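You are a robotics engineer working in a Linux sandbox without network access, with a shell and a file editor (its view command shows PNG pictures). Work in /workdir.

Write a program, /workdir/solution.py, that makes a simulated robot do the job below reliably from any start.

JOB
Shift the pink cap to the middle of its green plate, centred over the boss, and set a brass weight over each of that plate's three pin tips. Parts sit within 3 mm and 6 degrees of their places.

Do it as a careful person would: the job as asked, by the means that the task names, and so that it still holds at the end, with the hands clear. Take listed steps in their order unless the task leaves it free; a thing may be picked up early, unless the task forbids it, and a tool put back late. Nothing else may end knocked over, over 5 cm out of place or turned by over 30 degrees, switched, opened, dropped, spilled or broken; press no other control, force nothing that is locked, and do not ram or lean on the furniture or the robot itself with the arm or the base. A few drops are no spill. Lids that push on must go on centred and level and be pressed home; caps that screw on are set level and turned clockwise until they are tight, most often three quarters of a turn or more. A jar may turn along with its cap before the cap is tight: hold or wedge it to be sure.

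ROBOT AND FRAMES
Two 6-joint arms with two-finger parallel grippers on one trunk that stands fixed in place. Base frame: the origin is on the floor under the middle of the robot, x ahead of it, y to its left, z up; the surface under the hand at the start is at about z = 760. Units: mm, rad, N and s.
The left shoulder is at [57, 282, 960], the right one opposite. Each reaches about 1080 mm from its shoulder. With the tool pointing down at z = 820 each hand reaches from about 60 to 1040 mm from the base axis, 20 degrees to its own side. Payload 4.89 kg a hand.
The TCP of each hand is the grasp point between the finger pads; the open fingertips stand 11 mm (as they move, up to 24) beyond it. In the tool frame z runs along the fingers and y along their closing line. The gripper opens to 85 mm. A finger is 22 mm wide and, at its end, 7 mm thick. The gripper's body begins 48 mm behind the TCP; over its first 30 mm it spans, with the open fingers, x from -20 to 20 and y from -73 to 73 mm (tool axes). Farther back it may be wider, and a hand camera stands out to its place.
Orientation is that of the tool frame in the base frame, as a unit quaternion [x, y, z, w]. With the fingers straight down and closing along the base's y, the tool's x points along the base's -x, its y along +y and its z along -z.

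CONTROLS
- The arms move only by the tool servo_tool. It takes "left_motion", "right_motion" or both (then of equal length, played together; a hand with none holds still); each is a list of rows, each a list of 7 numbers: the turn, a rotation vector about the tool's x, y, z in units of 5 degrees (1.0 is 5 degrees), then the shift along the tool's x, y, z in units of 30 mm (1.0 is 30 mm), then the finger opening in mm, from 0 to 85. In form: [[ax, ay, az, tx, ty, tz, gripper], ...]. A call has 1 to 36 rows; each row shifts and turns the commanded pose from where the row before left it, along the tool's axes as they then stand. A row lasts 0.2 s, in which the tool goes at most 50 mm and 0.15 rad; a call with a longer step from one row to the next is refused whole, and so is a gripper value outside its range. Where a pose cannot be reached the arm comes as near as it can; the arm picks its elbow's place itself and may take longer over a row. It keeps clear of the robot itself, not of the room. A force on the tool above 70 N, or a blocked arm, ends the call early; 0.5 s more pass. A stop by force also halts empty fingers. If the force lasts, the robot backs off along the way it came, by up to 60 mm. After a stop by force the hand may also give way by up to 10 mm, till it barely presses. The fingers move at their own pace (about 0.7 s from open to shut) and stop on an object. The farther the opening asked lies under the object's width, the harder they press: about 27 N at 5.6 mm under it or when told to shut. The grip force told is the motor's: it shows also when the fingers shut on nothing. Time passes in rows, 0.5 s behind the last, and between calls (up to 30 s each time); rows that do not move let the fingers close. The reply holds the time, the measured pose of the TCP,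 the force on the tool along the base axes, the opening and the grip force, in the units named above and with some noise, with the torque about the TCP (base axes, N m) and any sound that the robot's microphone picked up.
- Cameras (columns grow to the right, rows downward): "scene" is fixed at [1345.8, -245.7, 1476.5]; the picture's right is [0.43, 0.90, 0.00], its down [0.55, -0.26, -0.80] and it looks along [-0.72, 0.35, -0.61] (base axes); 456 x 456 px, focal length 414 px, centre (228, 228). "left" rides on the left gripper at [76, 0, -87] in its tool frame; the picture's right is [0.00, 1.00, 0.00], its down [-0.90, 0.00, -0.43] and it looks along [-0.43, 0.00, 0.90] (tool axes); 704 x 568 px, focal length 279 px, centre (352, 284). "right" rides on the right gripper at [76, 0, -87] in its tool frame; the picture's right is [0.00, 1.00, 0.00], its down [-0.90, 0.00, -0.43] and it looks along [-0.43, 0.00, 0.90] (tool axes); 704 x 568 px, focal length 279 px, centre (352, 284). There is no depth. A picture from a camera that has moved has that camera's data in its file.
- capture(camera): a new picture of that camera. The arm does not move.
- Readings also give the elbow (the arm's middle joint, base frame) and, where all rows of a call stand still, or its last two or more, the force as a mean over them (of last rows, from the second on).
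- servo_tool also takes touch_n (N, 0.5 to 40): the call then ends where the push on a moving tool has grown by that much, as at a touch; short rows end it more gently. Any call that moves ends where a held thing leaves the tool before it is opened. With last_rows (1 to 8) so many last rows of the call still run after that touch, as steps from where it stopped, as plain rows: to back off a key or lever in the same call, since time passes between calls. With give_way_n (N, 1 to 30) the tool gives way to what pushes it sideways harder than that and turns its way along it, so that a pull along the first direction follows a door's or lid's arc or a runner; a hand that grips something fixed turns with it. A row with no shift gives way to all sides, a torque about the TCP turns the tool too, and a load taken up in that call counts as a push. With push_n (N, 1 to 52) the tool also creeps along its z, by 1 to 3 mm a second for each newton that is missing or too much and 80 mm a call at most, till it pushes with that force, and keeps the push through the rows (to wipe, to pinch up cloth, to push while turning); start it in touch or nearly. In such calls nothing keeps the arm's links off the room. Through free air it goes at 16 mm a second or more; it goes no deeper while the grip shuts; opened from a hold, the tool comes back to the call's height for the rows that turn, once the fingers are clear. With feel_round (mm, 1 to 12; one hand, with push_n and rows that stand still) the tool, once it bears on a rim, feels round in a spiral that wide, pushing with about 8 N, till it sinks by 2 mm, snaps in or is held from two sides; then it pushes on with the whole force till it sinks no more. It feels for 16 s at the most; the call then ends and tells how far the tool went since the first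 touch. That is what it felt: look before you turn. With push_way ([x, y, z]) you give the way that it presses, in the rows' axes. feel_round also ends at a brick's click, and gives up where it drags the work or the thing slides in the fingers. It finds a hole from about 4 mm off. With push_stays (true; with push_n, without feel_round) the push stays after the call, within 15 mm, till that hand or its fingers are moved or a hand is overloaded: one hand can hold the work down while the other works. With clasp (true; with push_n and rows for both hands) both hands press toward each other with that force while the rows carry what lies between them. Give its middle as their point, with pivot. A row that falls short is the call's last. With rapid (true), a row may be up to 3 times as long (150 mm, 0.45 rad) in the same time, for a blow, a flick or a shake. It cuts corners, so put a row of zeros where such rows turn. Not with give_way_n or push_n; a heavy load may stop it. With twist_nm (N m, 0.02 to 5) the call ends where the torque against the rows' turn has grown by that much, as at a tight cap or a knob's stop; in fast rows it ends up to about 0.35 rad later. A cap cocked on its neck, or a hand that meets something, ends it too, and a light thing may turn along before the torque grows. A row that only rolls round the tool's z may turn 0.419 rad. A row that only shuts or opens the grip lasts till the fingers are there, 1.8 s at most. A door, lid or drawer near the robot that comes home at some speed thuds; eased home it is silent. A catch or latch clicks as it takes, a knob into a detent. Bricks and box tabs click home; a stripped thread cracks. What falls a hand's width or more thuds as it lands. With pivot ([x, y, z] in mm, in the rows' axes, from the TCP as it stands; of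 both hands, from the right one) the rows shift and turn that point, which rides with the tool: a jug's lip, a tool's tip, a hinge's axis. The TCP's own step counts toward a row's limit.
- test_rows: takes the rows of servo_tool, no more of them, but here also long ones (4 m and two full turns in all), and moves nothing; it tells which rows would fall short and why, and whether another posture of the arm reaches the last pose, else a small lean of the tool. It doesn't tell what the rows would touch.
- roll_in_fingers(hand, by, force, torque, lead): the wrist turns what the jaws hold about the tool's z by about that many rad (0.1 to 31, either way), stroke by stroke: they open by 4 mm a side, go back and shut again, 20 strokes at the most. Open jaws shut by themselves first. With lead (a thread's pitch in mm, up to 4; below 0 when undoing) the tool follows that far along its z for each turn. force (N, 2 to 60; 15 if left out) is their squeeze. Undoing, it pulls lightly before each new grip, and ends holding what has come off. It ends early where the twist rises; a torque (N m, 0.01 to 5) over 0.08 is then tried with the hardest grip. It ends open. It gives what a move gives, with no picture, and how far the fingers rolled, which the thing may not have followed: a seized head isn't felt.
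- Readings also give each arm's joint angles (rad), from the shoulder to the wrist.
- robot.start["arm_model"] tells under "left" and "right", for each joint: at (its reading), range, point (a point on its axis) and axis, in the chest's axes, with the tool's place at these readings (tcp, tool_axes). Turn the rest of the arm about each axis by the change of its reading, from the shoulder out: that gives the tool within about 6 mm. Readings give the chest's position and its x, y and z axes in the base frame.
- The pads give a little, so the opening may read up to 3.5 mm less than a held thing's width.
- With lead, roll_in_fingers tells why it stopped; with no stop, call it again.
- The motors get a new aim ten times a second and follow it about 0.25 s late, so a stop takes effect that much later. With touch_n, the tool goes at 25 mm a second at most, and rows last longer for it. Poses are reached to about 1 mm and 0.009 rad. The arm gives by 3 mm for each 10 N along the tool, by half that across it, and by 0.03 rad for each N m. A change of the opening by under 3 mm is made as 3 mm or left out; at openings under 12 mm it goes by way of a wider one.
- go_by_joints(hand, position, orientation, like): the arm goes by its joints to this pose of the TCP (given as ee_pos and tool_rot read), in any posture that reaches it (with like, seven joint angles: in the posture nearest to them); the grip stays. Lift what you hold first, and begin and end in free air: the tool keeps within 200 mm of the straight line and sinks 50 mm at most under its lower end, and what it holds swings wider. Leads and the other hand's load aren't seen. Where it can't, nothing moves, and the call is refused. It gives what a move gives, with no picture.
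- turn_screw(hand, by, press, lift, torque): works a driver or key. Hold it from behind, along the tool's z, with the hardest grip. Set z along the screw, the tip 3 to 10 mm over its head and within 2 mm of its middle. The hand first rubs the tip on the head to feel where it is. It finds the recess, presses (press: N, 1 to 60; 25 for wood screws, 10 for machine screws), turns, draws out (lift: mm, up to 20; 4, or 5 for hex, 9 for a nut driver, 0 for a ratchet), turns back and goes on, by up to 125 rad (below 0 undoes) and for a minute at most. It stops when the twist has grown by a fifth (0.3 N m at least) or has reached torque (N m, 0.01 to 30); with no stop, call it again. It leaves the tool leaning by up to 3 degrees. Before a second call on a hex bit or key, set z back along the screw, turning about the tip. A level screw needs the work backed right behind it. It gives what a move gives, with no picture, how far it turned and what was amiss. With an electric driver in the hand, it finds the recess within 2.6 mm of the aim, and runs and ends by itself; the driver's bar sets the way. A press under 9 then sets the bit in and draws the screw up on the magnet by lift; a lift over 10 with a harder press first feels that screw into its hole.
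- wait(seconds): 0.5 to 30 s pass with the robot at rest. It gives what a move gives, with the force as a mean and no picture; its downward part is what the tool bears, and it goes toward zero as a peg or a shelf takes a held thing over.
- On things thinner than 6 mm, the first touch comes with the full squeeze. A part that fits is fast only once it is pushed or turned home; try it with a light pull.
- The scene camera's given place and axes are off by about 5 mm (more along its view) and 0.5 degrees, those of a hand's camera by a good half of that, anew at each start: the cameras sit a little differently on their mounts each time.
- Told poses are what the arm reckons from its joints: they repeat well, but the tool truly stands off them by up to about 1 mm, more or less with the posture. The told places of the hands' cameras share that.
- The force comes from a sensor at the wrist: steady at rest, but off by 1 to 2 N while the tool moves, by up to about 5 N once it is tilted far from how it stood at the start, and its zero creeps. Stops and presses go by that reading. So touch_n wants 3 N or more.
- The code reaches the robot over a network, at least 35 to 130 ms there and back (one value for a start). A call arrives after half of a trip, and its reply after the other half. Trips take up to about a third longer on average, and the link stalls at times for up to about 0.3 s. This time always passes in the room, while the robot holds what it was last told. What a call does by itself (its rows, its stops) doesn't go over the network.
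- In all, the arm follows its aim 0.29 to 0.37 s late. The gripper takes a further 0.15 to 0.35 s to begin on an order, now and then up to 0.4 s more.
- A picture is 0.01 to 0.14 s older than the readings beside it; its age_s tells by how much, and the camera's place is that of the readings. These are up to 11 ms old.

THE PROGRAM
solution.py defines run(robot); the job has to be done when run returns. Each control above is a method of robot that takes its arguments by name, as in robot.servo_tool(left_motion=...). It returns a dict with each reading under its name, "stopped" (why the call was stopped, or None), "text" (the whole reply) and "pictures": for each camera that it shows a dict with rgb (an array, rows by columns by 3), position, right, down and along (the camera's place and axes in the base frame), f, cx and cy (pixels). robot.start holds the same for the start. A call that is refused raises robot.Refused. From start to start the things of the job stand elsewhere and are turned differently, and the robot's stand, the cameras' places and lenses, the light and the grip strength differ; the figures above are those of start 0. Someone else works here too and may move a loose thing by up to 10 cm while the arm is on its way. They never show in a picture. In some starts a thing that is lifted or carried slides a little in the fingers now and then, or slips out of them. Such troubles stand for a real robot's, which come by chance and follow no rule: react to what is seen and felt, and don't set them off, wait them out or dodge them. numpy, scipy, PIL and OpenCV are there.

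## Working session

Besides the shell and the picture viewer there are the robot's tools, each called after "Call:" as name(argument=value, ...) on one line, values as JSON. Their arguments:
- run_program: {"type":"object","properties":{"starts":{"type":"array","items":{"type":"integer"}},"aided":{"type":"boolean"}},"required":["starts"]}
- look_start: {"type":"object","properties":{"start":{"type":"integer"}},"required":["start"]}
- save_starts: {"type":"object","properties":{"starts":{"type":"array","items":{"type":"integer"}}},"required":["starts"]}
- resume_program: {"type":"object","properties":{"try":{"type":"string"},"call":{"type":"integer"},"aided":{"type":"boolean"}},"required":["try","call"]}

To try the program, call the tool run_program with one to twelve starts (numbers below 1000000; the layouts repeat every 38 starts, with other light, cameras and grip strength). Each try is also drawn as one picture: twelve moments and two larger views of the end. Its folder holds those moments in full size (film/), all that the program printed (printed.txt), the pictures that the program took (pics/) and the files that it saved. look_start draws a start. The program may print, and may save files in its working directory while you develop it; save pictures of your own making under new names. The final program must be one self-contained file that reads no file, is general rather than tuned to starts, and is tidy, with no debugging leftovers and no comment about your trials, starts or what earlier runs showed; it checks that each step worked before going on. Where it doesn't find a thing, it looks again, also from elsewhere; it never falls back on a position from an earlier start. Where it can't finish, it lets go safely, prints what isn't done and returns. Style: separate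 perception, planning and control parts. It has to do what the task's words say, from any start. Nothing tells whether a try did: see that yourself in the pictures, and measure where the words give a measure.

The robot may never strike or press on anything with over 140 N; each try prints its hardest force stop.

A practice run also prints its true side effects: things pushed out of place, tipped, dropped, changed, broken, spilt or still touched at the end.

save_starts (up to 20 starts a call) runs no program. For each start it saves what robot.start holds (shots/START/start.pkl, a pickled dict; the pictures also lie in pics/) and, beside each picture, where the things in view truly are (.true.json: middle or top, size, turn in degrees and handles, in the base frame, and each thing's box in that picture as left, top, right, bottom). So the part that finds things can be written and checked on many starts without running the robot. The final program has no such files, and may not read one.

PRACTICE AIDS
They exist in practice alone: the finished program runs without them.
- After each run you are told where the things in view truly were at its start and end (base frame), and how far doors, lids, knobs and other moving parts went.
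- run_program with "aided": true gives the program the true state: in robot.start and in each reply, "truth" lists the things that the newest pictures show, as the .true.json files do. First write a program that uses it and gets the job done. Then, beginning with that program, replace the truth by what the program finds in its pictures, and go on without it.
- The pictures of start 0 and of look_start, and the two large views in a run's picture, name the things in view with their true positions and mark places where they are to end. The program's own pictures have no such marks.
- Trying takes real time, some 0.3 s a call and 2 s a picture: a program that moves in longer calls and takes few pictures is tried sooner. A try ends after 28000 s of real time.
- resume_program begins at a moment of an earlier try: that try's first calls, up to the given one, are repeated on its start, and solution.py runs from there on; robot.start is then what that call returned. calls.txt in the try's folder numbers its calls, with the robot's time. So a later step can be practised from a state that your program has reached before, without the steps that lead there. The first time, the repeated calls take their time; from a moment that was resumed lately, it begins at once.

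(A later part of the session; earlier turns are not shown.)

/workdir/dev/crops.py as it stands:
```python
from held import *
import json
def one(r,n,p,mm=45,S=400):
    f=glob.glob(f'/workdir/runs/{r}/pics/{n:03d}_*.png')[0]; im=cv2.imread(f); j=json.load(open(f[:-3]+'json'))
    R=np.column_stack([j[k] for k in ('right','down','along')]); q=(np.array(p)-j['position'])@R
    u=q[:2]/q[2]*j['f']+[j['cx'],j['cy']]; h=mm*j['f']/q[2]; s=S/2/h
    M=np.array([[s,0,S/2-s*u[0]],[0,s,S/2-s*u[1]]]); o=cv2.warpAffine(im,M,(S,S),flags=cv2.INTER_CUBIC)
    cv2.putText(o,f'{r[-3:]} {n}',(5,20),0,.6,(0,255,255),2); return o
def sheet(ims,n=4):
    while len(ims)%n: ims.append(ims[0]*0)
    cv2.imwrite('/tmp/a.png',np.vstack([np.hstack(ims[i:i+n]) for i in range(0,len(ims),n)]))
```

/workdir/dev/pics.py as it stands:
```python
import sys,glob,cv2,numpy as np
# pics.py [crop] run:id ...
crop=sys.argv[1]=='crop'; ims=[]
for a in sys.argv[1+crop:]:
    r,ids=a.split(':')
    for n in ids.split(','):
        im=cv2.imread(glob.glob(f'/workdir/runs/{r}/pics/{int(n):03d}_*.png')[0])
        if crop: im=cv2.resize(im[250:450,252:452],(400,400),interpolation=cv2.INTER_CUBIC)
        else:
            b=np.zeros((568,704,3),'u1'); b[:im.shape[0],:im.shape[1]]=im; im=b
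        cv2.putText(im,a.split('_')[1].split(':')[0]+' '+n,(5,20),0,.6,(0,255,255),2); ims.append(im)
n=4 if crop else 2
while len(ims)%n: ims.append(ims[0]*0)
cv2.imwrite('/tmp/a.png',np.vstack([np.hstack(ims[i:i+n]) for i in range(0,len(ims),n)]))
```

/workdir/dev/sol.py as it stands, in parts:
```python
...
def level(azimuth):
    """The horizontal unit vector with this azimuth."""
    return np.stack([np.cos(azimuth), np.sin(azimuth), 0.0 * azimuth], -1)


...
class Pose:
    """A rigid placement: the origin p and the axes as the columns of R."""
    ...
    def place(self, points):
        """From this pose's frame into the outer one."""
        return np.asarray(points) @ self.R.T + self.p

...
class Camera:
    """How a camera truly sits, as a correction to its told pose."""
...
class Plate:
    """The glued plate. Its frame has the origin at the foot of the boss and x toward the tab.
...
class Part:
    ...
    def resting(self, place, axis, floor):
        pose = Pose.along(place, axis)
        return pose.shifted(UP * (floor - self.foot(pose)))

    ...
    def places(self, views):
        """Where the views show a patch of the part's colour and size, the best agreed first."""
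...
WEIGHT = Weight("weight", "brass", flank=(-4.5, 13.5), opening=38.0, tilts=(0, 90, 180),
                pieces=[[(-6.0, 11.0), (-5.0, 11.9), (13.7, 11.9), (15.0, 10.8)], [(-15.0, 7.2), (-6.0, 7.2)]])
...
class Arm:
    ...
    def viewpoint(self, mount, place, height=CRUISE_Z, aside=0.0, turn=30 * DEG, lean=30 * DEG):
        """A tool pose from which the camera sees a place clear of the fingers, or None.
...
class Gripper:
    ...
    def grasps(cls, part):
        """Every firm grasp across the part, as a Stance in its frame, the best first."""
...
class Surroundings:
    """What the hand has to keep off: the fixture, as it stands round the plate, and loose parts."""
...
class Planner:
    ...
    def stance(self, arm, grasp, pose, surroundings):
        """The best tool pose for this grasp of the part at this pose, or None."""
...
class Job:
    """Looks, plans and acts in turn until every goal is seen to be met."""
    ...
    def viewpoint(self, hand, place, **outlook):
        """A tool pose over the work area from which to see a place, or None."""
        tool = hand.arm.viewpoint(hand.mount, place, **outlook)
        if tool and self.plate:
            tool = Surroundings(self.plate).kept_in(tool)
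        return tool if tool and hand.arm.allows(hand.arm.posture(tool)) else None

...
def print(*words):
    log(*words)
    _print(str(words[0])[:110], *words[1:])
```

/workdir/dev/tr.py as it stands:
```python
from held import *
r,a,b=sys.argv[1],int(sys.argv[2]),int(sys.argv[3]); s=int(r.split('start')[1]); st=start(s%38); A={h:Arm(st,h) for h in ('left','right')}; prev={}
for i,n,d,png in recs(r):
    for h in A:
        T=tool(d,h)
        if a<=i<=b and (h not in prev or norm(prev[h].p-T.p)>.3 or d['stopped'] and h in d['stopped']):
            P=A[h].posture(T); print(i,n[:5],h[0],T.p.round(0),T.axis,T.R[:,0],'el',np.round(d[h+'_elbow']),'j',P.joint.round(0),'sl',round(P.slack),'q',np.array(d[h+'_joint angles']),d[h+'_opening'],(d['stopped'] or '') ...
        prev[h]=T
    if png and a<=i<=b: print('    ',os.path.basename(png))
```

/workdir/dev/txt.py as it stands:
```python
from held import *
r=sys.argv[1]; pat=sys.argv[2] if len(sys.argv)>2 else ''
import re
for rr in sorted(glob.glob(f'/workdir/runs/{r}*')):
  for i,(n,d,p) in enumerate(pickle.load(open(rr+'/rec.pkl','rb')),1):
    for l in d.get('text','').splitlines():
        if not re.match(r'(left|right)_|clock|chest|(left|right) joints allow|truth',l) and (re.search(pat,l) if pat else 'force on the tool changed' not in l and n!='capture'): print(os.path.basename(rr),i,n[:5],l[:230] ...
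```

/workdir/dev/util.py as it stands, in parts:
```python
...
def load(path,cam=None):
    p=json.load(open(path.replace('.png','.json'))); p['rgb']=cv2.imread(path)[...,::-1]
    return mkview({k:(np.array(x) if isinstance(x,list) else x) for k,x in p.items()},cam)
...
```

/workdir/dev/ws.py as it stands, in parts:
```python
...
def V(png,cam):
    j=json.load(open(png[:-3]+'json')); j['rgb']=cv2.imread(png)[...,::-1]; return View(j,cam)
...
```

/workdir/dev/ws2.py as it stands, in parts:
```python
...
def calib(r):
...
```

View /workdir/runs/027_start200/film.png

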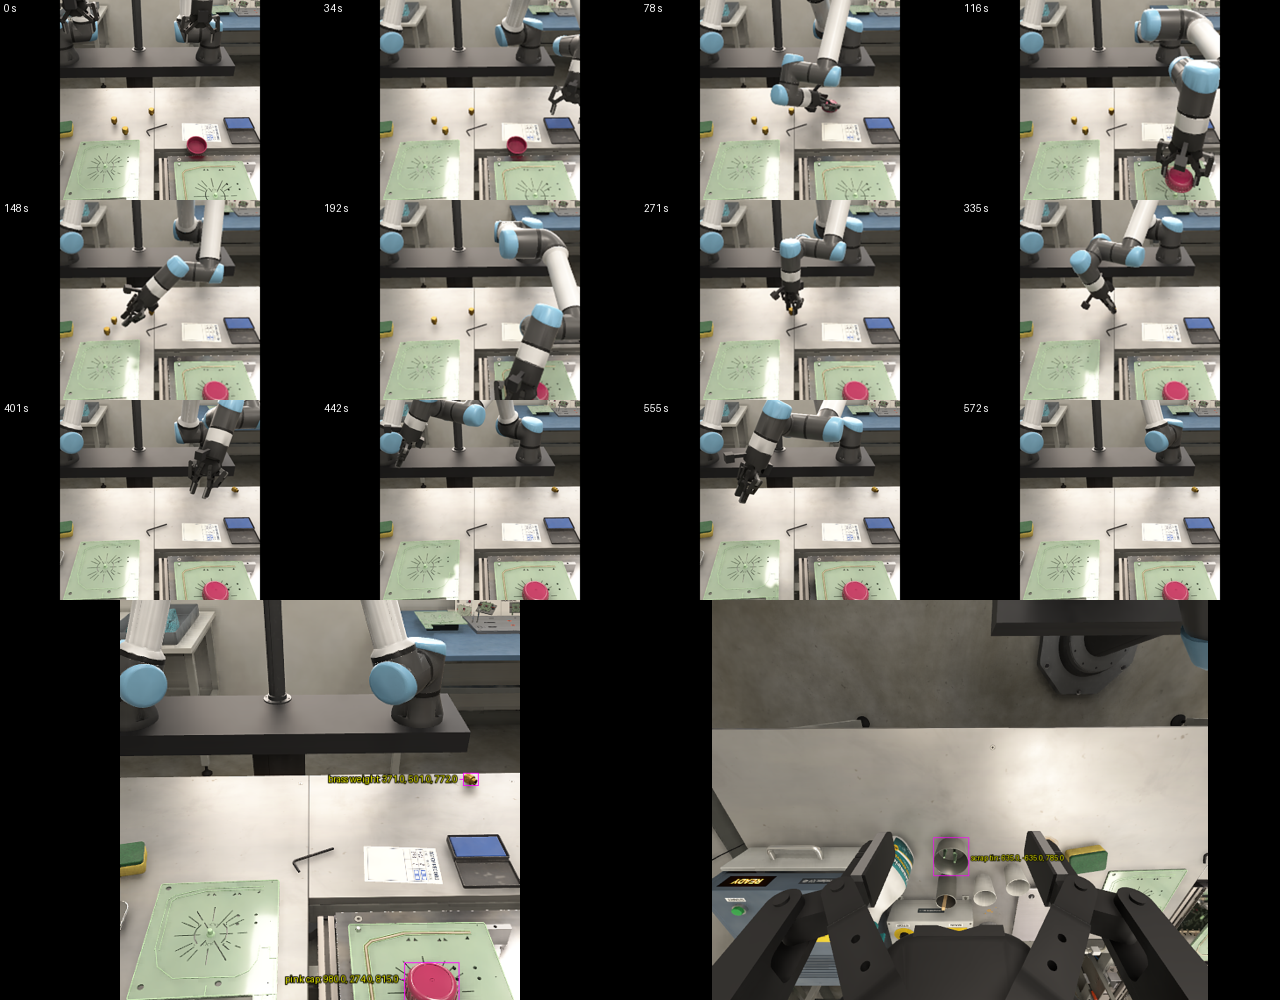

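```bash
cd /workdir; python dev/pics.py 027_start200:212,213,221,235,236,244; cat dev/ws2.py | head -40; cd dev; python tr.py 027_start308 58 68
```

```text
from ws import *
from multiprocessing import Pool
def calib(r):
    o,caps=cases(r); cam=Camera()
    l=open(f'/workdir/runs/{r}/log.txt').readline().split()
    side,n=l[1],int(l[2]); p=np.array([float(x) for x in re.search(r'\[(.*?)\]',' '.join(l)).group(1).split()])
    pl=Plate.search(V(caps[0][1],cam),p)
    if pl is None: return None
    pl=Plate(Pose(np.r_[pl.pose.p[:2],Plate.HEIGHT],pl.pose.R))
    pose,ag=pl.fit([V(c[1],cam) for c in caps[1:1+n]],8.0,3*DEG,calibrate=cam)
    return side,cam,pose,caps,o
def pairs(r):
    try: c=calib(r)
    except Exception as e: print(r,e); return []
    if c is None: return []
    side,cam,pose,caps,o=c; out=[]
    for a,b in zip(caps,caps[1:]):
        if a[2] is None or b[2] is None or side not in a[1] or side not in b[1]: continue
        if abs(a[2].p[2]-CRUISE_Z)<3 and abs(b[2].p[2]-CRUISE_Z)<3 and 150<apart(a[2].p,b[2].p)<300 and angle(a[2].R[:,1],b[2].R[:,1])<.05:
            views=[V(a[1],cam),V(b[1],cam)]; mid=np.mean([v.on_level(v.middle+[0,-.3*v.f],775) for v in views],0)
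            for pl in WEIGHT.places(views)[:4]:
                if apart(pl,mid)<170:
                    s=WEIGHT.identify(views,pl)
                    if s.score>.55: out.append((r,[a[1],b[1]],cam.correction.p,cam.correction.R,pl,s.pose.p,s.pose.R,s.score))
    return out
if __name__=='__main__':
    rs=[os.path.basename(d) for d in sorted(glob.glob('/workdir/runs/02[2-6]*')) if os.path.exists(d+'/rec.pkl')]
    with Pool(4) as P: out=sum(P.map(pairs,rs),[])
    pickle.dump(out,open('/tmp/ws.pkl','wb')); print(len(out))
58 servo l [1114.  197.  890.] [ 0.78 -0.26 -0.57] [ 0.54 -0.17  0.82] el [ 483.  400. 1001.] j [867. 262. 947.] sl 5 q [0.03 1.48 0.   0.23 2.65 1.33 2.98] 23.8 
59 servo l [1114.  197.  855.] [ 0.78 -0.26 -0.57] [ 0.54 -0.17  0.82] el [484. 400. 976.] j [867. 262. 912.] sl 4 q [0.03 1.53 0.   0.2  2.68 1.33 2.98] 23.8 
     080_left.png
62 servo l [1114.  194.  846.] [ 0.78 -0.26 -0.57] [ 0.54 -0.17  0.82] el [484. 398. 970.] j [866. 258. 903.] sl 4 q [0.04 1.55 0.   0.2  2.69 1.34 2.98] 23.8 
63 servo l [1114.  194.  836.] [ 0.78 -0.26 -0.57] [ 0.54 -0.17  0.82] el [485. 398. 960.] j [866. 258. 893.] sl 3 q [0.04 1.57 0.   0.17 2.69 1.34 2.98] 23.8 stopped in row 13 (left hand): the force on the tool changed by as much as 
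65 servo l [1114.  194.  876.] [ 0.78 -0.26 -0.57] [ 0.54 -0.17  0.82] el [483. 398. 990.] j [867. 258. 932.] sl 5 q [0.04 1.5  0.   0.22 2.67 1.34 2.98] 37.4 
66 servo l [948. 384. 892.] [ 0.14  0.45 -0.88] [-0.74  0.64  0.21] el [ 432.  408. 1165.] j [ 816.  276. 1091.] sl 48 q [ 0.01  1.07  0.    0.69  1.92  2.04 -0.78] 37.4 
67 servo l [910. 418. 854.] [-0.    0.57 -0.82] [0.   0.82 0.57] el [ 435.  410. 1159.] j [ 811.  280. 1053.] sl 59 q [ 0.01  1.08  0.    0.76  1.84  2.18 -1.56] 37.4 
68 servo l [911. 418. 809.] [-0.    0.57 -0.82] [0.   0.82 0.57] el [ 444.  410. 1142.] j [ 812.  280. 1008.] sl 63 q [ 0.01  1.13  0.    0.79  1.91  2.18 -1.56] 37.4 
```

View /tmp/a.png

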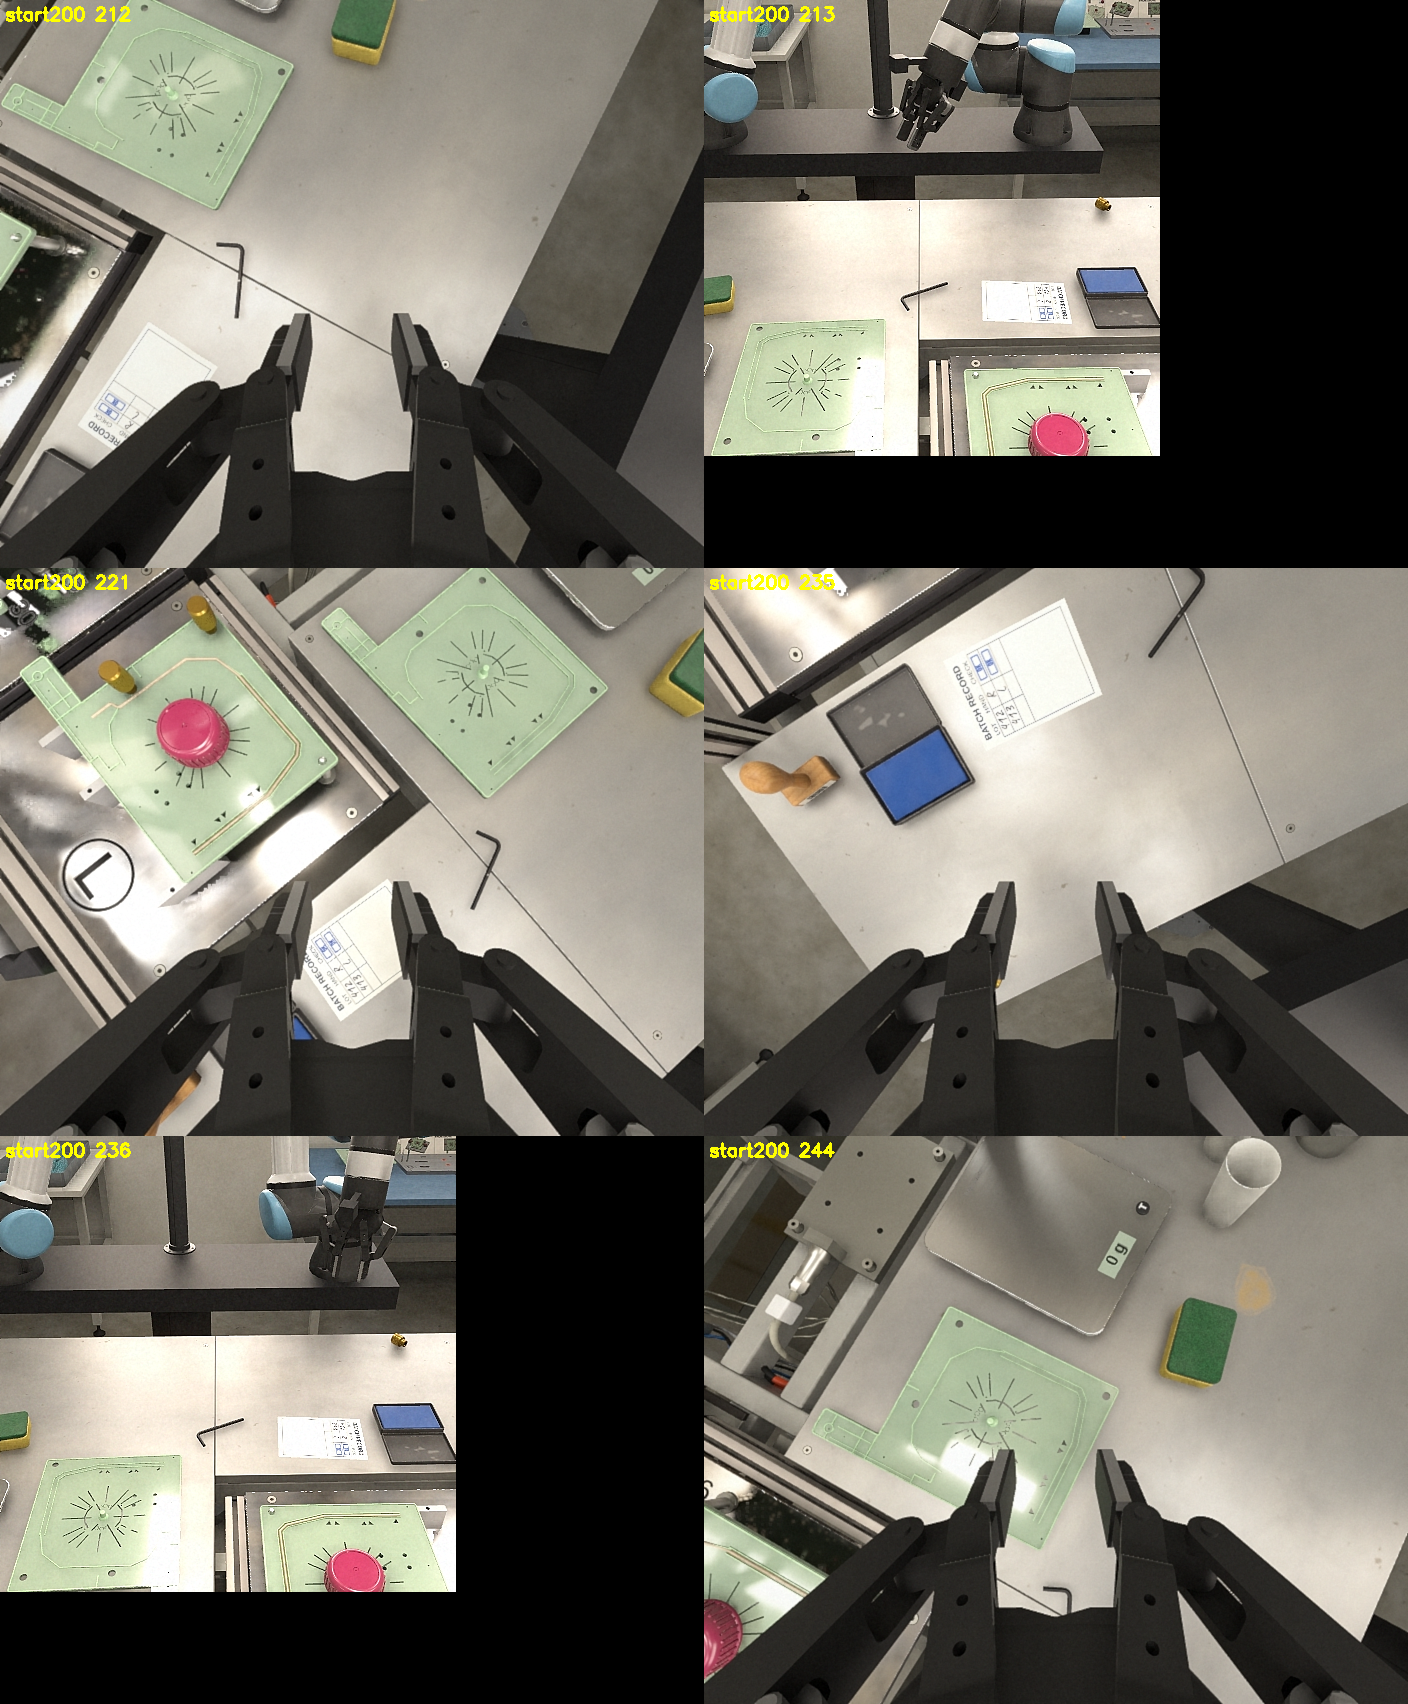

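```bash
cd /workdir/dev; cat ws.py; cat t30.py; cat > t31.py <<'EOF'
from ws2 import *
import pickle
side,cam,pose,caps,o=calib('027_start200')
plate=Plate(pose); S=Surroundings(plate)
start=pickle.load(open('/workdir/shots/10/start.pkl','rb'))
print(pose.p, start['chest position'])
for c in caps:
    if 'scene' in c[1]:
        v=V(c[1],Camera()); print(c[0],[p.round() for p in WEIGHT.places([v])])
EOF
python t31.py
```

```text
# dataset of weight inspections: views + logged pose
from crops import *
import re
def V(png,cam):
    j=json.load(open(png[:-3]+'json')); j['rgb']=cv2.imread(png)[...,::-1]; return View(j,cam)
def cases(r):
    """(place, pose, score, [pngs]) for each logged inspection that was accepted"""
    out=[]
    R=recs(r); caps=[(i,png,tool(d,os.path.basename(png)[4:-4]) if 'scene' not in png else None,d) for i,n,d,png in R if png]
    L=[l for l in open(f'/workdir/runs/{r}/log.txt')]
    k=0
    for a,l in enumerate(L):
        if l.startswith('inspect weight') and float(l.split()[-1])>0.66 and a+1<len(L):
            v=[np.array([float(x) for x in g.split()]) for g in re.findall(r'\[(.*?)\]',l)]
            out.append((v[1],v[2],v[3],float(l.split()[-1])))
    return out,caps
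if __name__=='__main__':
    ims=[]
    for r,ns,p in (('026_start204',None,(436.3,-7.06,775.5)),('026_start204',None,(369,-183.6,772.5)),('026_start204',None,(449.5,-44.7,775.5)),('026_start196',None,(703.5,-166.7,779.7)),('026_start199',None,(540,-108,775)),('026_start203',None,(646,-161,775))):
        o,caps=cases(r)
        # the view just before the pick at this place and the two before it
        k=[k for k,c in enumerate(caps) if c[2] is not None and apart(c[2].p,np.array(p))<22 and 825<c[2].p[2]<850][0]
        for c in caps[k-2:k+2]: ims.append(one(r,int(os.path.basename(c[1])[:3]),p,30,200))
    sheet(ims,8)
from util import *
st=start(10); arms=[Arm(st,h) for h in ('left','right')]; P=Planner(WEIGHT,arms)
for pull in (0,100):
  plate=Plate(Pose((981.26,274.62,801.77))).pulled(pull)
  src=Pose.along(np.array([1081.51,172.6+pull,821.28]),np.array([-.21,.47,-.86]))
  S=Surroundings(plate,[(CAP,plate.pose@Pose(UP*13))],(),list(plate.shut.place(REST_SPOTS))[:4])
  t=time.time(); ok=[(g,P.stance(a,g.tool,src,S),a.side) for g in P.grasps for a in arms]; ok=[o for o in ok if o[1]]
  print(pull,len(P.grasps),len(ok),[(o[2],o[0].tool.axis.round(2),o[1].tool.axis,round(o[1].cost,1)) for o in ok[:6]],time.time()-t)
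  print(P.detour(src,S))
[981.43 274.57 801.92] [0.0, 0.0, 960.0]
179 [array([381., 502., 776.]), array([ 688., -233.,  776.])]
188 [array([381., 501., 776.]), array([ 688., -233.,  776.])]
201 [array([381., 501., 776.]), array([ 688., -233.,  776.])]
210 [array([381., 501., 776.]), array([ 688., -233.,  776.])]
213 [array([381., 501., 776.]), array([ 689., -233.,  776.])]
222 [array([381., 502., 776.]), array([ 688., -233.,  776.])]
253 [array([381., 501., 776.]), array([ 689., -233.,  776.])]
262 [array([381., 501., 776.]), array([ 689., -233.,  776.])]
269 [array([381., 501., 776.]), array([ 688., -233.,  776.])]
278 [array([381., 501., 776.]), array([ 688., -233.,  776.])]
281 [array([381., 501., 776.]), array([ 688., -233.,  776.])]
284 [array([381., 502., 776.]), array([ 688., -233.,  776.])]
```

```bash
cd /workdir/dev; cat util.py; cat > t32.py <<'EOF'
from util import *
class R: pass
for lay in (10,):
    st=start(lay); r=R(); r.start=st; job=Job(r)
    job.plate=Plate(Pose((981.43,274.57,801.9))); job.hand=job.hands['left']
    print([a.base for a in job.arms], job.arms[0].offset, job.arms[0].hand)
    for x in range(-220,-700,-40):
        row=''
        for y in range(-580,340,40):
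            p=job.plate.pose.place((x,y,-28))
            ok=[all(job.viewpoint(h,p,aside=a) for a in (120.,-120.)) for h in job.hands.values()]
            row+=' '+'.LRB'[ok[0]+2*ok[1]]
        print(x,row)
    P=job.planners[WEIGHT]; S=Surroundings(job.plate)
    for x in range(-260,-700,-80):
        row=''
        for y in range(-580,340,80):
            p=job.plate.pose.place((x,y,-28))
            src=WEIGHT.resting(p,level(.5),760)
            ok=[any(P.stance(a,g.tool,src,S) for g in P.grasps[::7]) for a in job.arms]
            row+=' '+'.LRB'[ok[0]+2*ok[1]]
        print(x,row)
EOF
time python t32.py
```

```text
import pickle,json,glob,os,cv2,numpy as np,time
from sol import *
import builtins; print=builtins.print
np.set_printoptions(suppress=True,precision=2,linewidth=200)
def truth(s):
    seen={}
    for c in ('scene','left','right'):
        for t in json.load(open(f'/workdir/shots/{s}/pics/000_{c}.true.json'))['things']:
            seen[(t['name'],tuple(t['centre']))]=t
    return list(seen.values())
def off(s): return np.array([t for t in truth(s%38) if t['name']=='hex key'][0]['centre'])-[650,65,762]
def start(s): return pickle.load(open(f'/workdir/shots/{s}/start.pkl','rb'))
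def mkview(p,cam=None):
    v=View(p,cam or Camera()); v.rgb=p['rgb']; return v
def load(path,cam=None):
    p=json.load(open(path.replace('.png','.json'))); p['rgb']=cv2.imread(path)[...,::-1]
    return mkview({k:(np.array(x) if isinstance(x,list) else x) for k,x in p.items()},cam)
def draw(v,part,pose,size=300,pad=1.5):
    pts,n=part.outline(v,pose); at=v.project(pose.place(pts)); g=part.edges(v,at,n,3); f=np.isfinite(g); px=at+n*g[:,None]; c=at.mean(0); r=max(abs(at-c).max()*pad,12); k=size/2/r
    M=np.array([[k,0,size/2-c[0]*k],[0,k,size/2-c[1]*k]]); im=cv2.warpAffine(v.rgb[...,::-1].copy(),M,(size,size),flags=cv2.INTER_CUBIC)
    for q in at: cv2.circle(im,tuple(map(int,(q-c)*k+size/2)),1,(0,255,0),-1)
    for q in px[f]: cv2.circle(im,tuple(map(int,(q-c)*k+size/2)),1,(255,100,0),-1)
    return im
def sheet(ims,n,path='/tmp/a.png'):
    ims=list(ims)
    while len(ims)%n: ims.append(ims[0]*0)
    cv2.imwrite(path,np.vstack([np.hstack(ims[i:i+n]) for i in range(0,len(ims),n)]))
[array([ 60., 420., 960.]), array([  60., -420.,  960.])] -133.98597313020716 241.979
-220  B B B B B B B B B B B B B B B B B B B B B L L
-260  B B B B B B B B B B B B B B B B B B B B B B L
-300  B B B B B B B B B B B B B B B B B B B B B B B
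-340  B B B B B B B B B B B B B B B B B B B R R R R
-380  L B B B B B B B B B B B B B B B B B B R R R R
-420  B B B B B B B B B B B B B B B B B B B B R R R
-460  B B B B B B B B B B B B B B B B B B R R R R .
-500  B B B B B B B B B B B B B B B B B B B B B L .
-540  B B B B B B B B B B B B B B B B B B B R . . .
-580  B B B B B B B B B B B B B B B B B B L L L . .
-620  B B B B B B B B B B B B B B B B B L L L . . .
-660  R B B R B B B B B B B B B B B L L L L . . . .
-260  B B B B B B B B B B L L
-340  B B B B B B B B B B L L
-420  B B B B B B B B B B B L
-500  B B B B B B B B B B L L
-580  B B B B B B B B B B L L
-660  B B B B B B B B B L L L
real	0m8.684s
user	0m8.550s
sys	0m0.094s
```

```bash
cd /workdir; cat runs/027_start308/log.txt | grep -v neighbour; sed -n 60,68p runs/027_start308/calls.txt; ls runs/027_start308/film; cd dev; python - <<'EOF'
import pickle
R=pickle.load(open('/workdir/runs/027_start308/rec.pkl','rb'))
for i in (62,63,64): print(i,R[i][1]['text'],'\n')
EOF
```

```text
calibrated left 4 [1031.12  125.12  802.45] 793 [-2.26 -1.06 -2.32]
inspect cap [928.66 167.83 812.  ] [920.94 166.3  816.  ] [920.27 164.72 816.21] [-0. -0.  1.] 0.93
move left 7.78 [1031.12  125.12  815.45] [-0. -0.  1.] pick [919.66 165.16 827.73] [ 0.46 -0.34 -0.82] [ 0.66 -0.48  0.57] put [ 0.45 -0.36 -0.82] [ 0.64 -0.52  0.57]
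pick cap [-0.39  0.43  0.65] held [-5.56  1.25 11.43] planned [-5.53  0.12 10.19] 73.7 40.4
slid [ 0.07  0.01 -0.67] 0.0
put cap True [-0.12  0.02 -1.31] slack 27.75
audit the cap over the boss [ 0.   -0.11 -0.08] 0.9
drawer 160.0 [  0.55 158.76  -0.85] None [2.4, -3.6, 6.1]
drawer seen 158.76 158.89
inspect weight [ 693.4  -119.07  776.  ] [ 688.88 -121.56  780.  ] [ 689.52 -121.14  775.4 ] [-0.  0.  1.] 1.11
move left 8.13 [1128.03  190.59  817.45] [-0. -0.  1.] pick [ 690.3  -106.24  792.78] [-0.04 -0.82 -0.57] [-0.03 -0.57  0.82] put [ 0.78 -0.25 -0.57] [ 0.55 -0.18  0.82]
pick weight [-0.41 -0.34 -0.02] held [-6.34  1.24 22.56] planned [-5.89 -0.39 21.89] 24.2 39.7
slid [ 0.18  0.04 -1.81] 0.0
put weight True [ 0.07 -0.49 -1.45] slack 3.09
drawer 0.0 [   0.82 -158.03    0.85] None [3.5, 8.5, -1.2]
drawer seen 0.86 0.07
audit the cap over the boss [ 0.06 -0.25 -0.1 ] 0.91
audit a weight over the far corner pin [-0.4  -0.21  0.24] 0.94
drawer 160.0 [  0.75 159.76   0.85] None [3.7, -3.4, 4.9]
drawer seen 159.76 159.02
inspect weight [587.35 -63.42 776.  ] [583.06 -66.47 780.  ] [583.69 -66.08 775.5 ] [-0.  0.  1.] 1.11
move left 8.4 [1128.06  308.02  817.45] [-0. -0.  1.] pick [585.24 -51.24 792.88] [-0.09 -0.81 -0.57] [-0.06 -0.57  0.82] put [ 0.79  0.21 -0.57] [0.55 0.15 0.82]
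pick weight [ 0.04  0.19 -0.14] held [-4.84  1.16 21.37] planned [-5.58  0.02 22.34] 24.2 40.5
slid [ 0.49  0.2  -0.25] 0.0
put weight True [-0.15 -0.01  0.26] slack 4.99
drawer 0.0 [   0.82 -159.16    0.55] None [4.7, 6.8, 0.0]
drawer seen -0.14 -0.26
audit the cap over the boss [-0.01 -0.4  -0.11] 0.92
audit a weight over the far corner pin [-0.49 -0.32  0.28] 0.95
audit a weight over the pin of the far side [ 0.08 -0.04  0.39] 0.94
inspect weight [ 637.27 -119.83  776.  ] [ 632.72 -122.8   780.  ] [ 633.36 -122.53  775.48] [-0.  0.  1.] 1.09
move left 1.38 [916.3   32.04 817.45] [-0. -0.  1.] pick [ 631.4  -118.7   796.01] [ 0.12 -0.23 -0.97] [ 0.44 -0.86  0.26] put [ 0.18 -0.18 -0.97] [ 0.68 -0.68  0.26]
pick weight [-0.08  0.53  0.01] held [-0.44  1.19 20.54] planned [-0.68  0.17 21.08] 24.2 39.3
Trouble: stopped in row 8 (left hand): the held thing left the tool.
inspect weight [688.9  -25.8  775.48] [701.32 -59.77 776.  ] [700.4  -61.54 772.39] [ 0.94  0.34 -0.  ] 1.04
move left 6.33 [916.3   32.04 817.45] [-0. -0.  1.] pick [713.23 -56.91 791.97] [-0.4  -0.14 -0.91] [ 0.85  0.31 -0.42] put [ 0.64  0.64 -0.42] [0.3  0.3  0.91]
pick weight [-0.15 -0.08 -0.07] held [-3.33  0.99 23.23] planned [-3.93 -0.02 23.44] 23.8 40.0
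slid [ 0.23  0.   -0.38] 0.0
put weight True [0.22 0.32 0.16] slack 26.07
audit the cap over the boss [-0.02 -0.22  0.1 ] 0.89
audit a weight over the far corner pin [-0.63 -0.17  0.32] 0.7
audit a weight over the pin of the far side [0.16 0.02 0.29] 0.78
audit a weight over the near corner pin [-0.32 -0.24  0.1 ] 0.86
Done: the cap and the three weights are in place.
60 151.9 s servo_tool
61 152.0 s capture
62 153.5 s servo_tool
63 156.7 s servo_tool
64 158.6 s servo_tool
65 161.1 s servo_tool
66 169.0 s servo_tool
67 171.8 s servo_tool
68 174.5 s servo_tool
00_0s.png
01_24s.png
02_54s.png
03_72s.png
04_99s.png
05_119s.png
06_153s.png
07_199s.png
08_245s.png
09_292s.png
10_378s.png
11_430s.png
62 clock: 156.7
left_ee_pos: [1113.6, 193.5, 836.1]
left_tool_rot: [0.875, -0.138, 0.458, 0.074]
left_contact_force: [-1.1, 0.8, 5.8]
left_wrist_torque: [0.1, 0.51, -0.04]
left_opening: 23.8
left_finger_force: 40.0
left_joint angles: [0.035, 1.573, 0.0, 0.171, 2.69, 1.339, 2.983]
left_elbow: [485.0, 397.8, 959.9]
right_ee_pos: [359.9, -609.8, 1099.9]
right_tool_rot: [-0.001, 1.0, -0.002, 0.0]
right_contact_force: [0.5, 0.4, -0.2]
right_wrist_torque: [-0.05, 0.06, 0.0]
right_opening: 85.0
right_finger_force: 0.0
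right_joint angles: [-0.949, -0.394, 0.0, 1.993, 1.6, 1.573, -0.951]
right_elbow: [-28.9, -282.7, 1352.0]
left joints allow a turn about the tool's z of: [5.934, 0.0]
the left forearm leant on something, up to 4 N
chest position: [-0.0, -0.1, 959.9]
chest axes: [[1.0, 0.0, 0.0], [0.0, 1.0, 0.0], [0.0, 0.0, 1.0]]
stopped in row 13 (left hand): the force on the tool changed by as much as was asked; the commanded pose now lies on the row's line, as far along as the tool got 

63 clock: 158.6
left_ee_pos: [1113.6, 193.5, 836.1]
left_tool_rot: [0.875, -0.138, 0.458, 0.074]
left_contact_force: [-1.0, 1.2, 5.1]
left_mean force: [-1.0, 1.1, 5.2]
left_wrist_torque: [0.09, 0.5, -0.05]
left_opening: 37.4
left_finger_force: 0.1
left_joint angles: [0.035, 1.571, 0.0, 0.171, 2.69, 1.339, 2.983]
left_elbow: [485.0, 397.8, 959.9]
right_ee_pos: [360.0, -609.8, 1099.9]
right_tool_rot: [-0.001, 1.0, -0.002, 0.0]
right_contact_force: [-0.2, 0.2, -0.2]
right_mean force: [0.03, 0.27, -0.21]
right_wrist_torque: [-0.02, -0.03, 0.0]
right_opening: 85.0
right_finger_force: 0.0
right_joint angles: [-0.949, -0.394, 0.0, 1.993, 1.6, 1.573, -0.951]
right_elbow: [-28.9, -282.7, 1352.0]
left joints allow a turn about the tool's z of: [5.934, 0.0]
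chest position: [-0.0, -0.1, 959.9]
chest axes: [[1.0, 0.0, 0.0], [0.0, 1.0, 0.0], [0.0, 0.0, 1.0]] 

64 clock: 161.1
left_ee_pos: [1114.1, 193.6, 875.5]
left_tool_rot: [0.875, -0.138, 0.458, 0.074]
left_contact_force: [-1.7, 1.3, 5.2]
left_mean force: [-1.6, 1.17, 4.82]
left_wrist_torque: [0.09, 0.44, -0.04]
left_opening: 37.4
left_finger_force: 0.0
left_joint angles: [0.035, 1.499, 0.0, 0.22, 2.665, 1.339, 2.983]
left_elbow: [482.9, 397.9, 989.9]
right_ee_pos: [359.9, -609.8, 1099.9]
right_tool_rot: [-0.001, 1.0, -0.002, 0.0]
right_contact_force: [0.1, 0.5, -0.3]
right_mean force: [0.0, 0.3, -0.21]
right_wrist_torque: [-0.07, 0.01, -0.01]
right_opening: 85.0
right_finger_force: 0.0
right_joint angles: [-0.949, -0.394, 0.0, 1.993, 1.6, 1.573, -0.951]
right_elbow: [-28.9, -282.7, 1352.0]
left joints allow a turn about the tool's z of: [5.934, 0.0]
chest position: [-0.0, -0.1, 959.9]
chest axes: [[1.0, 0.0, 0.0], [0.0, 1.0, 0.0], [0.0, 0.0, 1.0]] 
```

View /workdir/runs/027_start308/film.png

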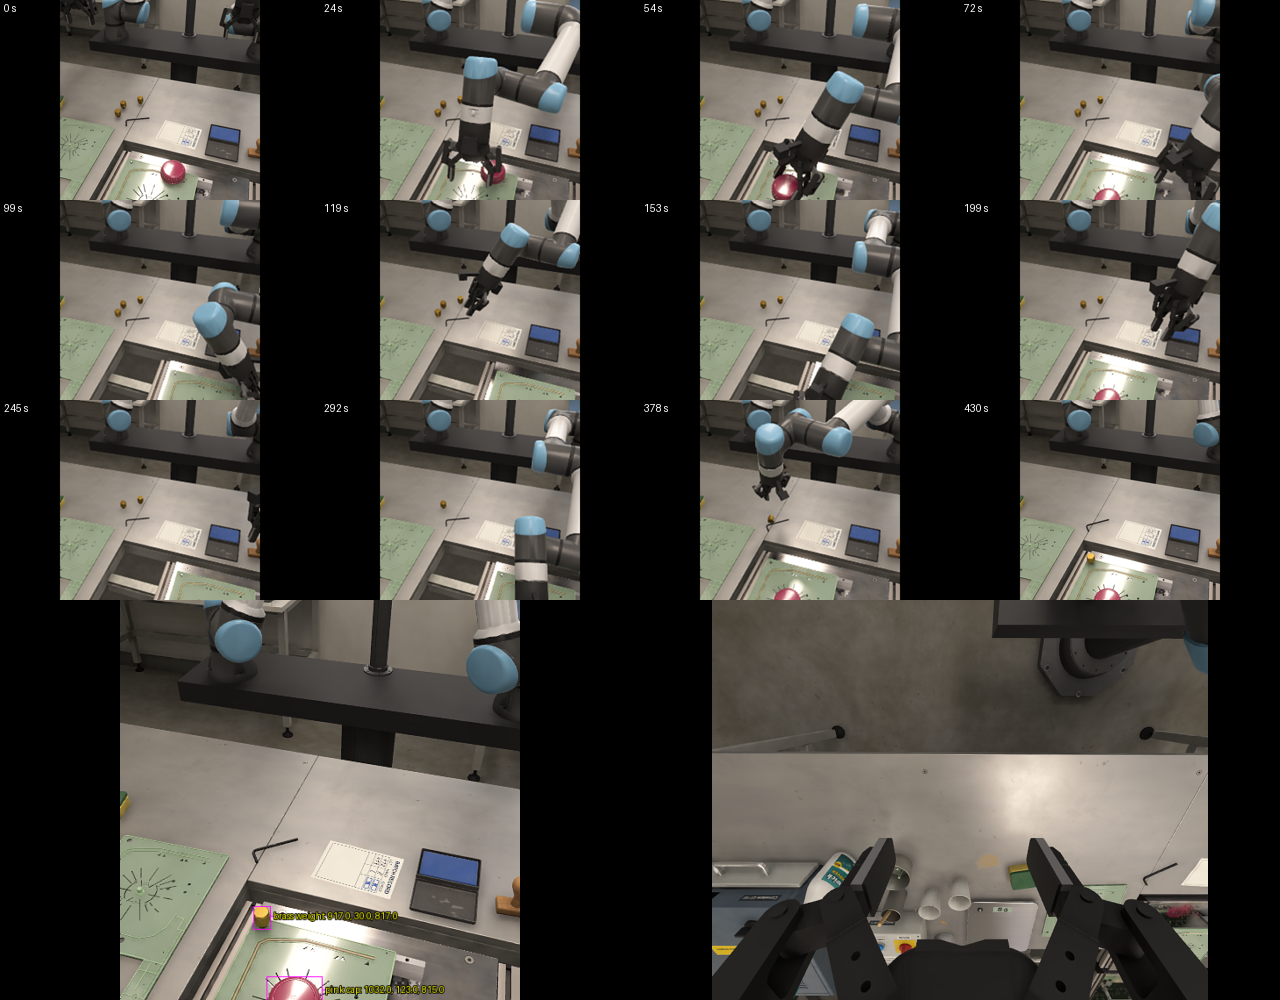

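```bash
cd /workdir/dev; for r in 018 019 020 021 022 023 024 025 026 027; do python txt.py $r 'leant' 2>/dev/null | tail -5; done; ls ../runs | grep -E 'start(4|42|80|118|156|194|232|270|308|24|62|100|138|176|214|328)$'; cd ..; python - <<'EOF'
import cv2,numpy as np
a=cv2.imread('runs/027_start308/film/06_153s.png'); print(a.shape)
b=cv2.imread('runs/027_start308/pics/080_left.png'); c=cv2.imread('runs/027_start308/pics/004_left.png')
a=cv2.resize(a,(568,568))
cv2.imwrite('/tmp/a.png',np.hstack([a,c]))
EOF
```

```text
025_start232 57 servo the left forearm leant on something, up to 65 N
026_start201 82 servo the left forearm leant on something, up to 8 N
026_start204 249 servo the left forearm leant on something, up to 8 N
026_start204 251 servo the left forearm leant on something, up to 70 N
026_start204 252 servo the left forearm leant on something, up to 70 N
026_start204 253 servo the left forearm leant on something, up to 35 N
027_start308 63 servo the left forearm leant on something, up to 4 N
006_start24
007_start24
012_start24
013_start24
014_start4
015_start118
015_start138
016_start156
023_start176
024_start194
025_start214
025_start232
025_start270
027_start308
027_start328
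(400, 640, 3)
```

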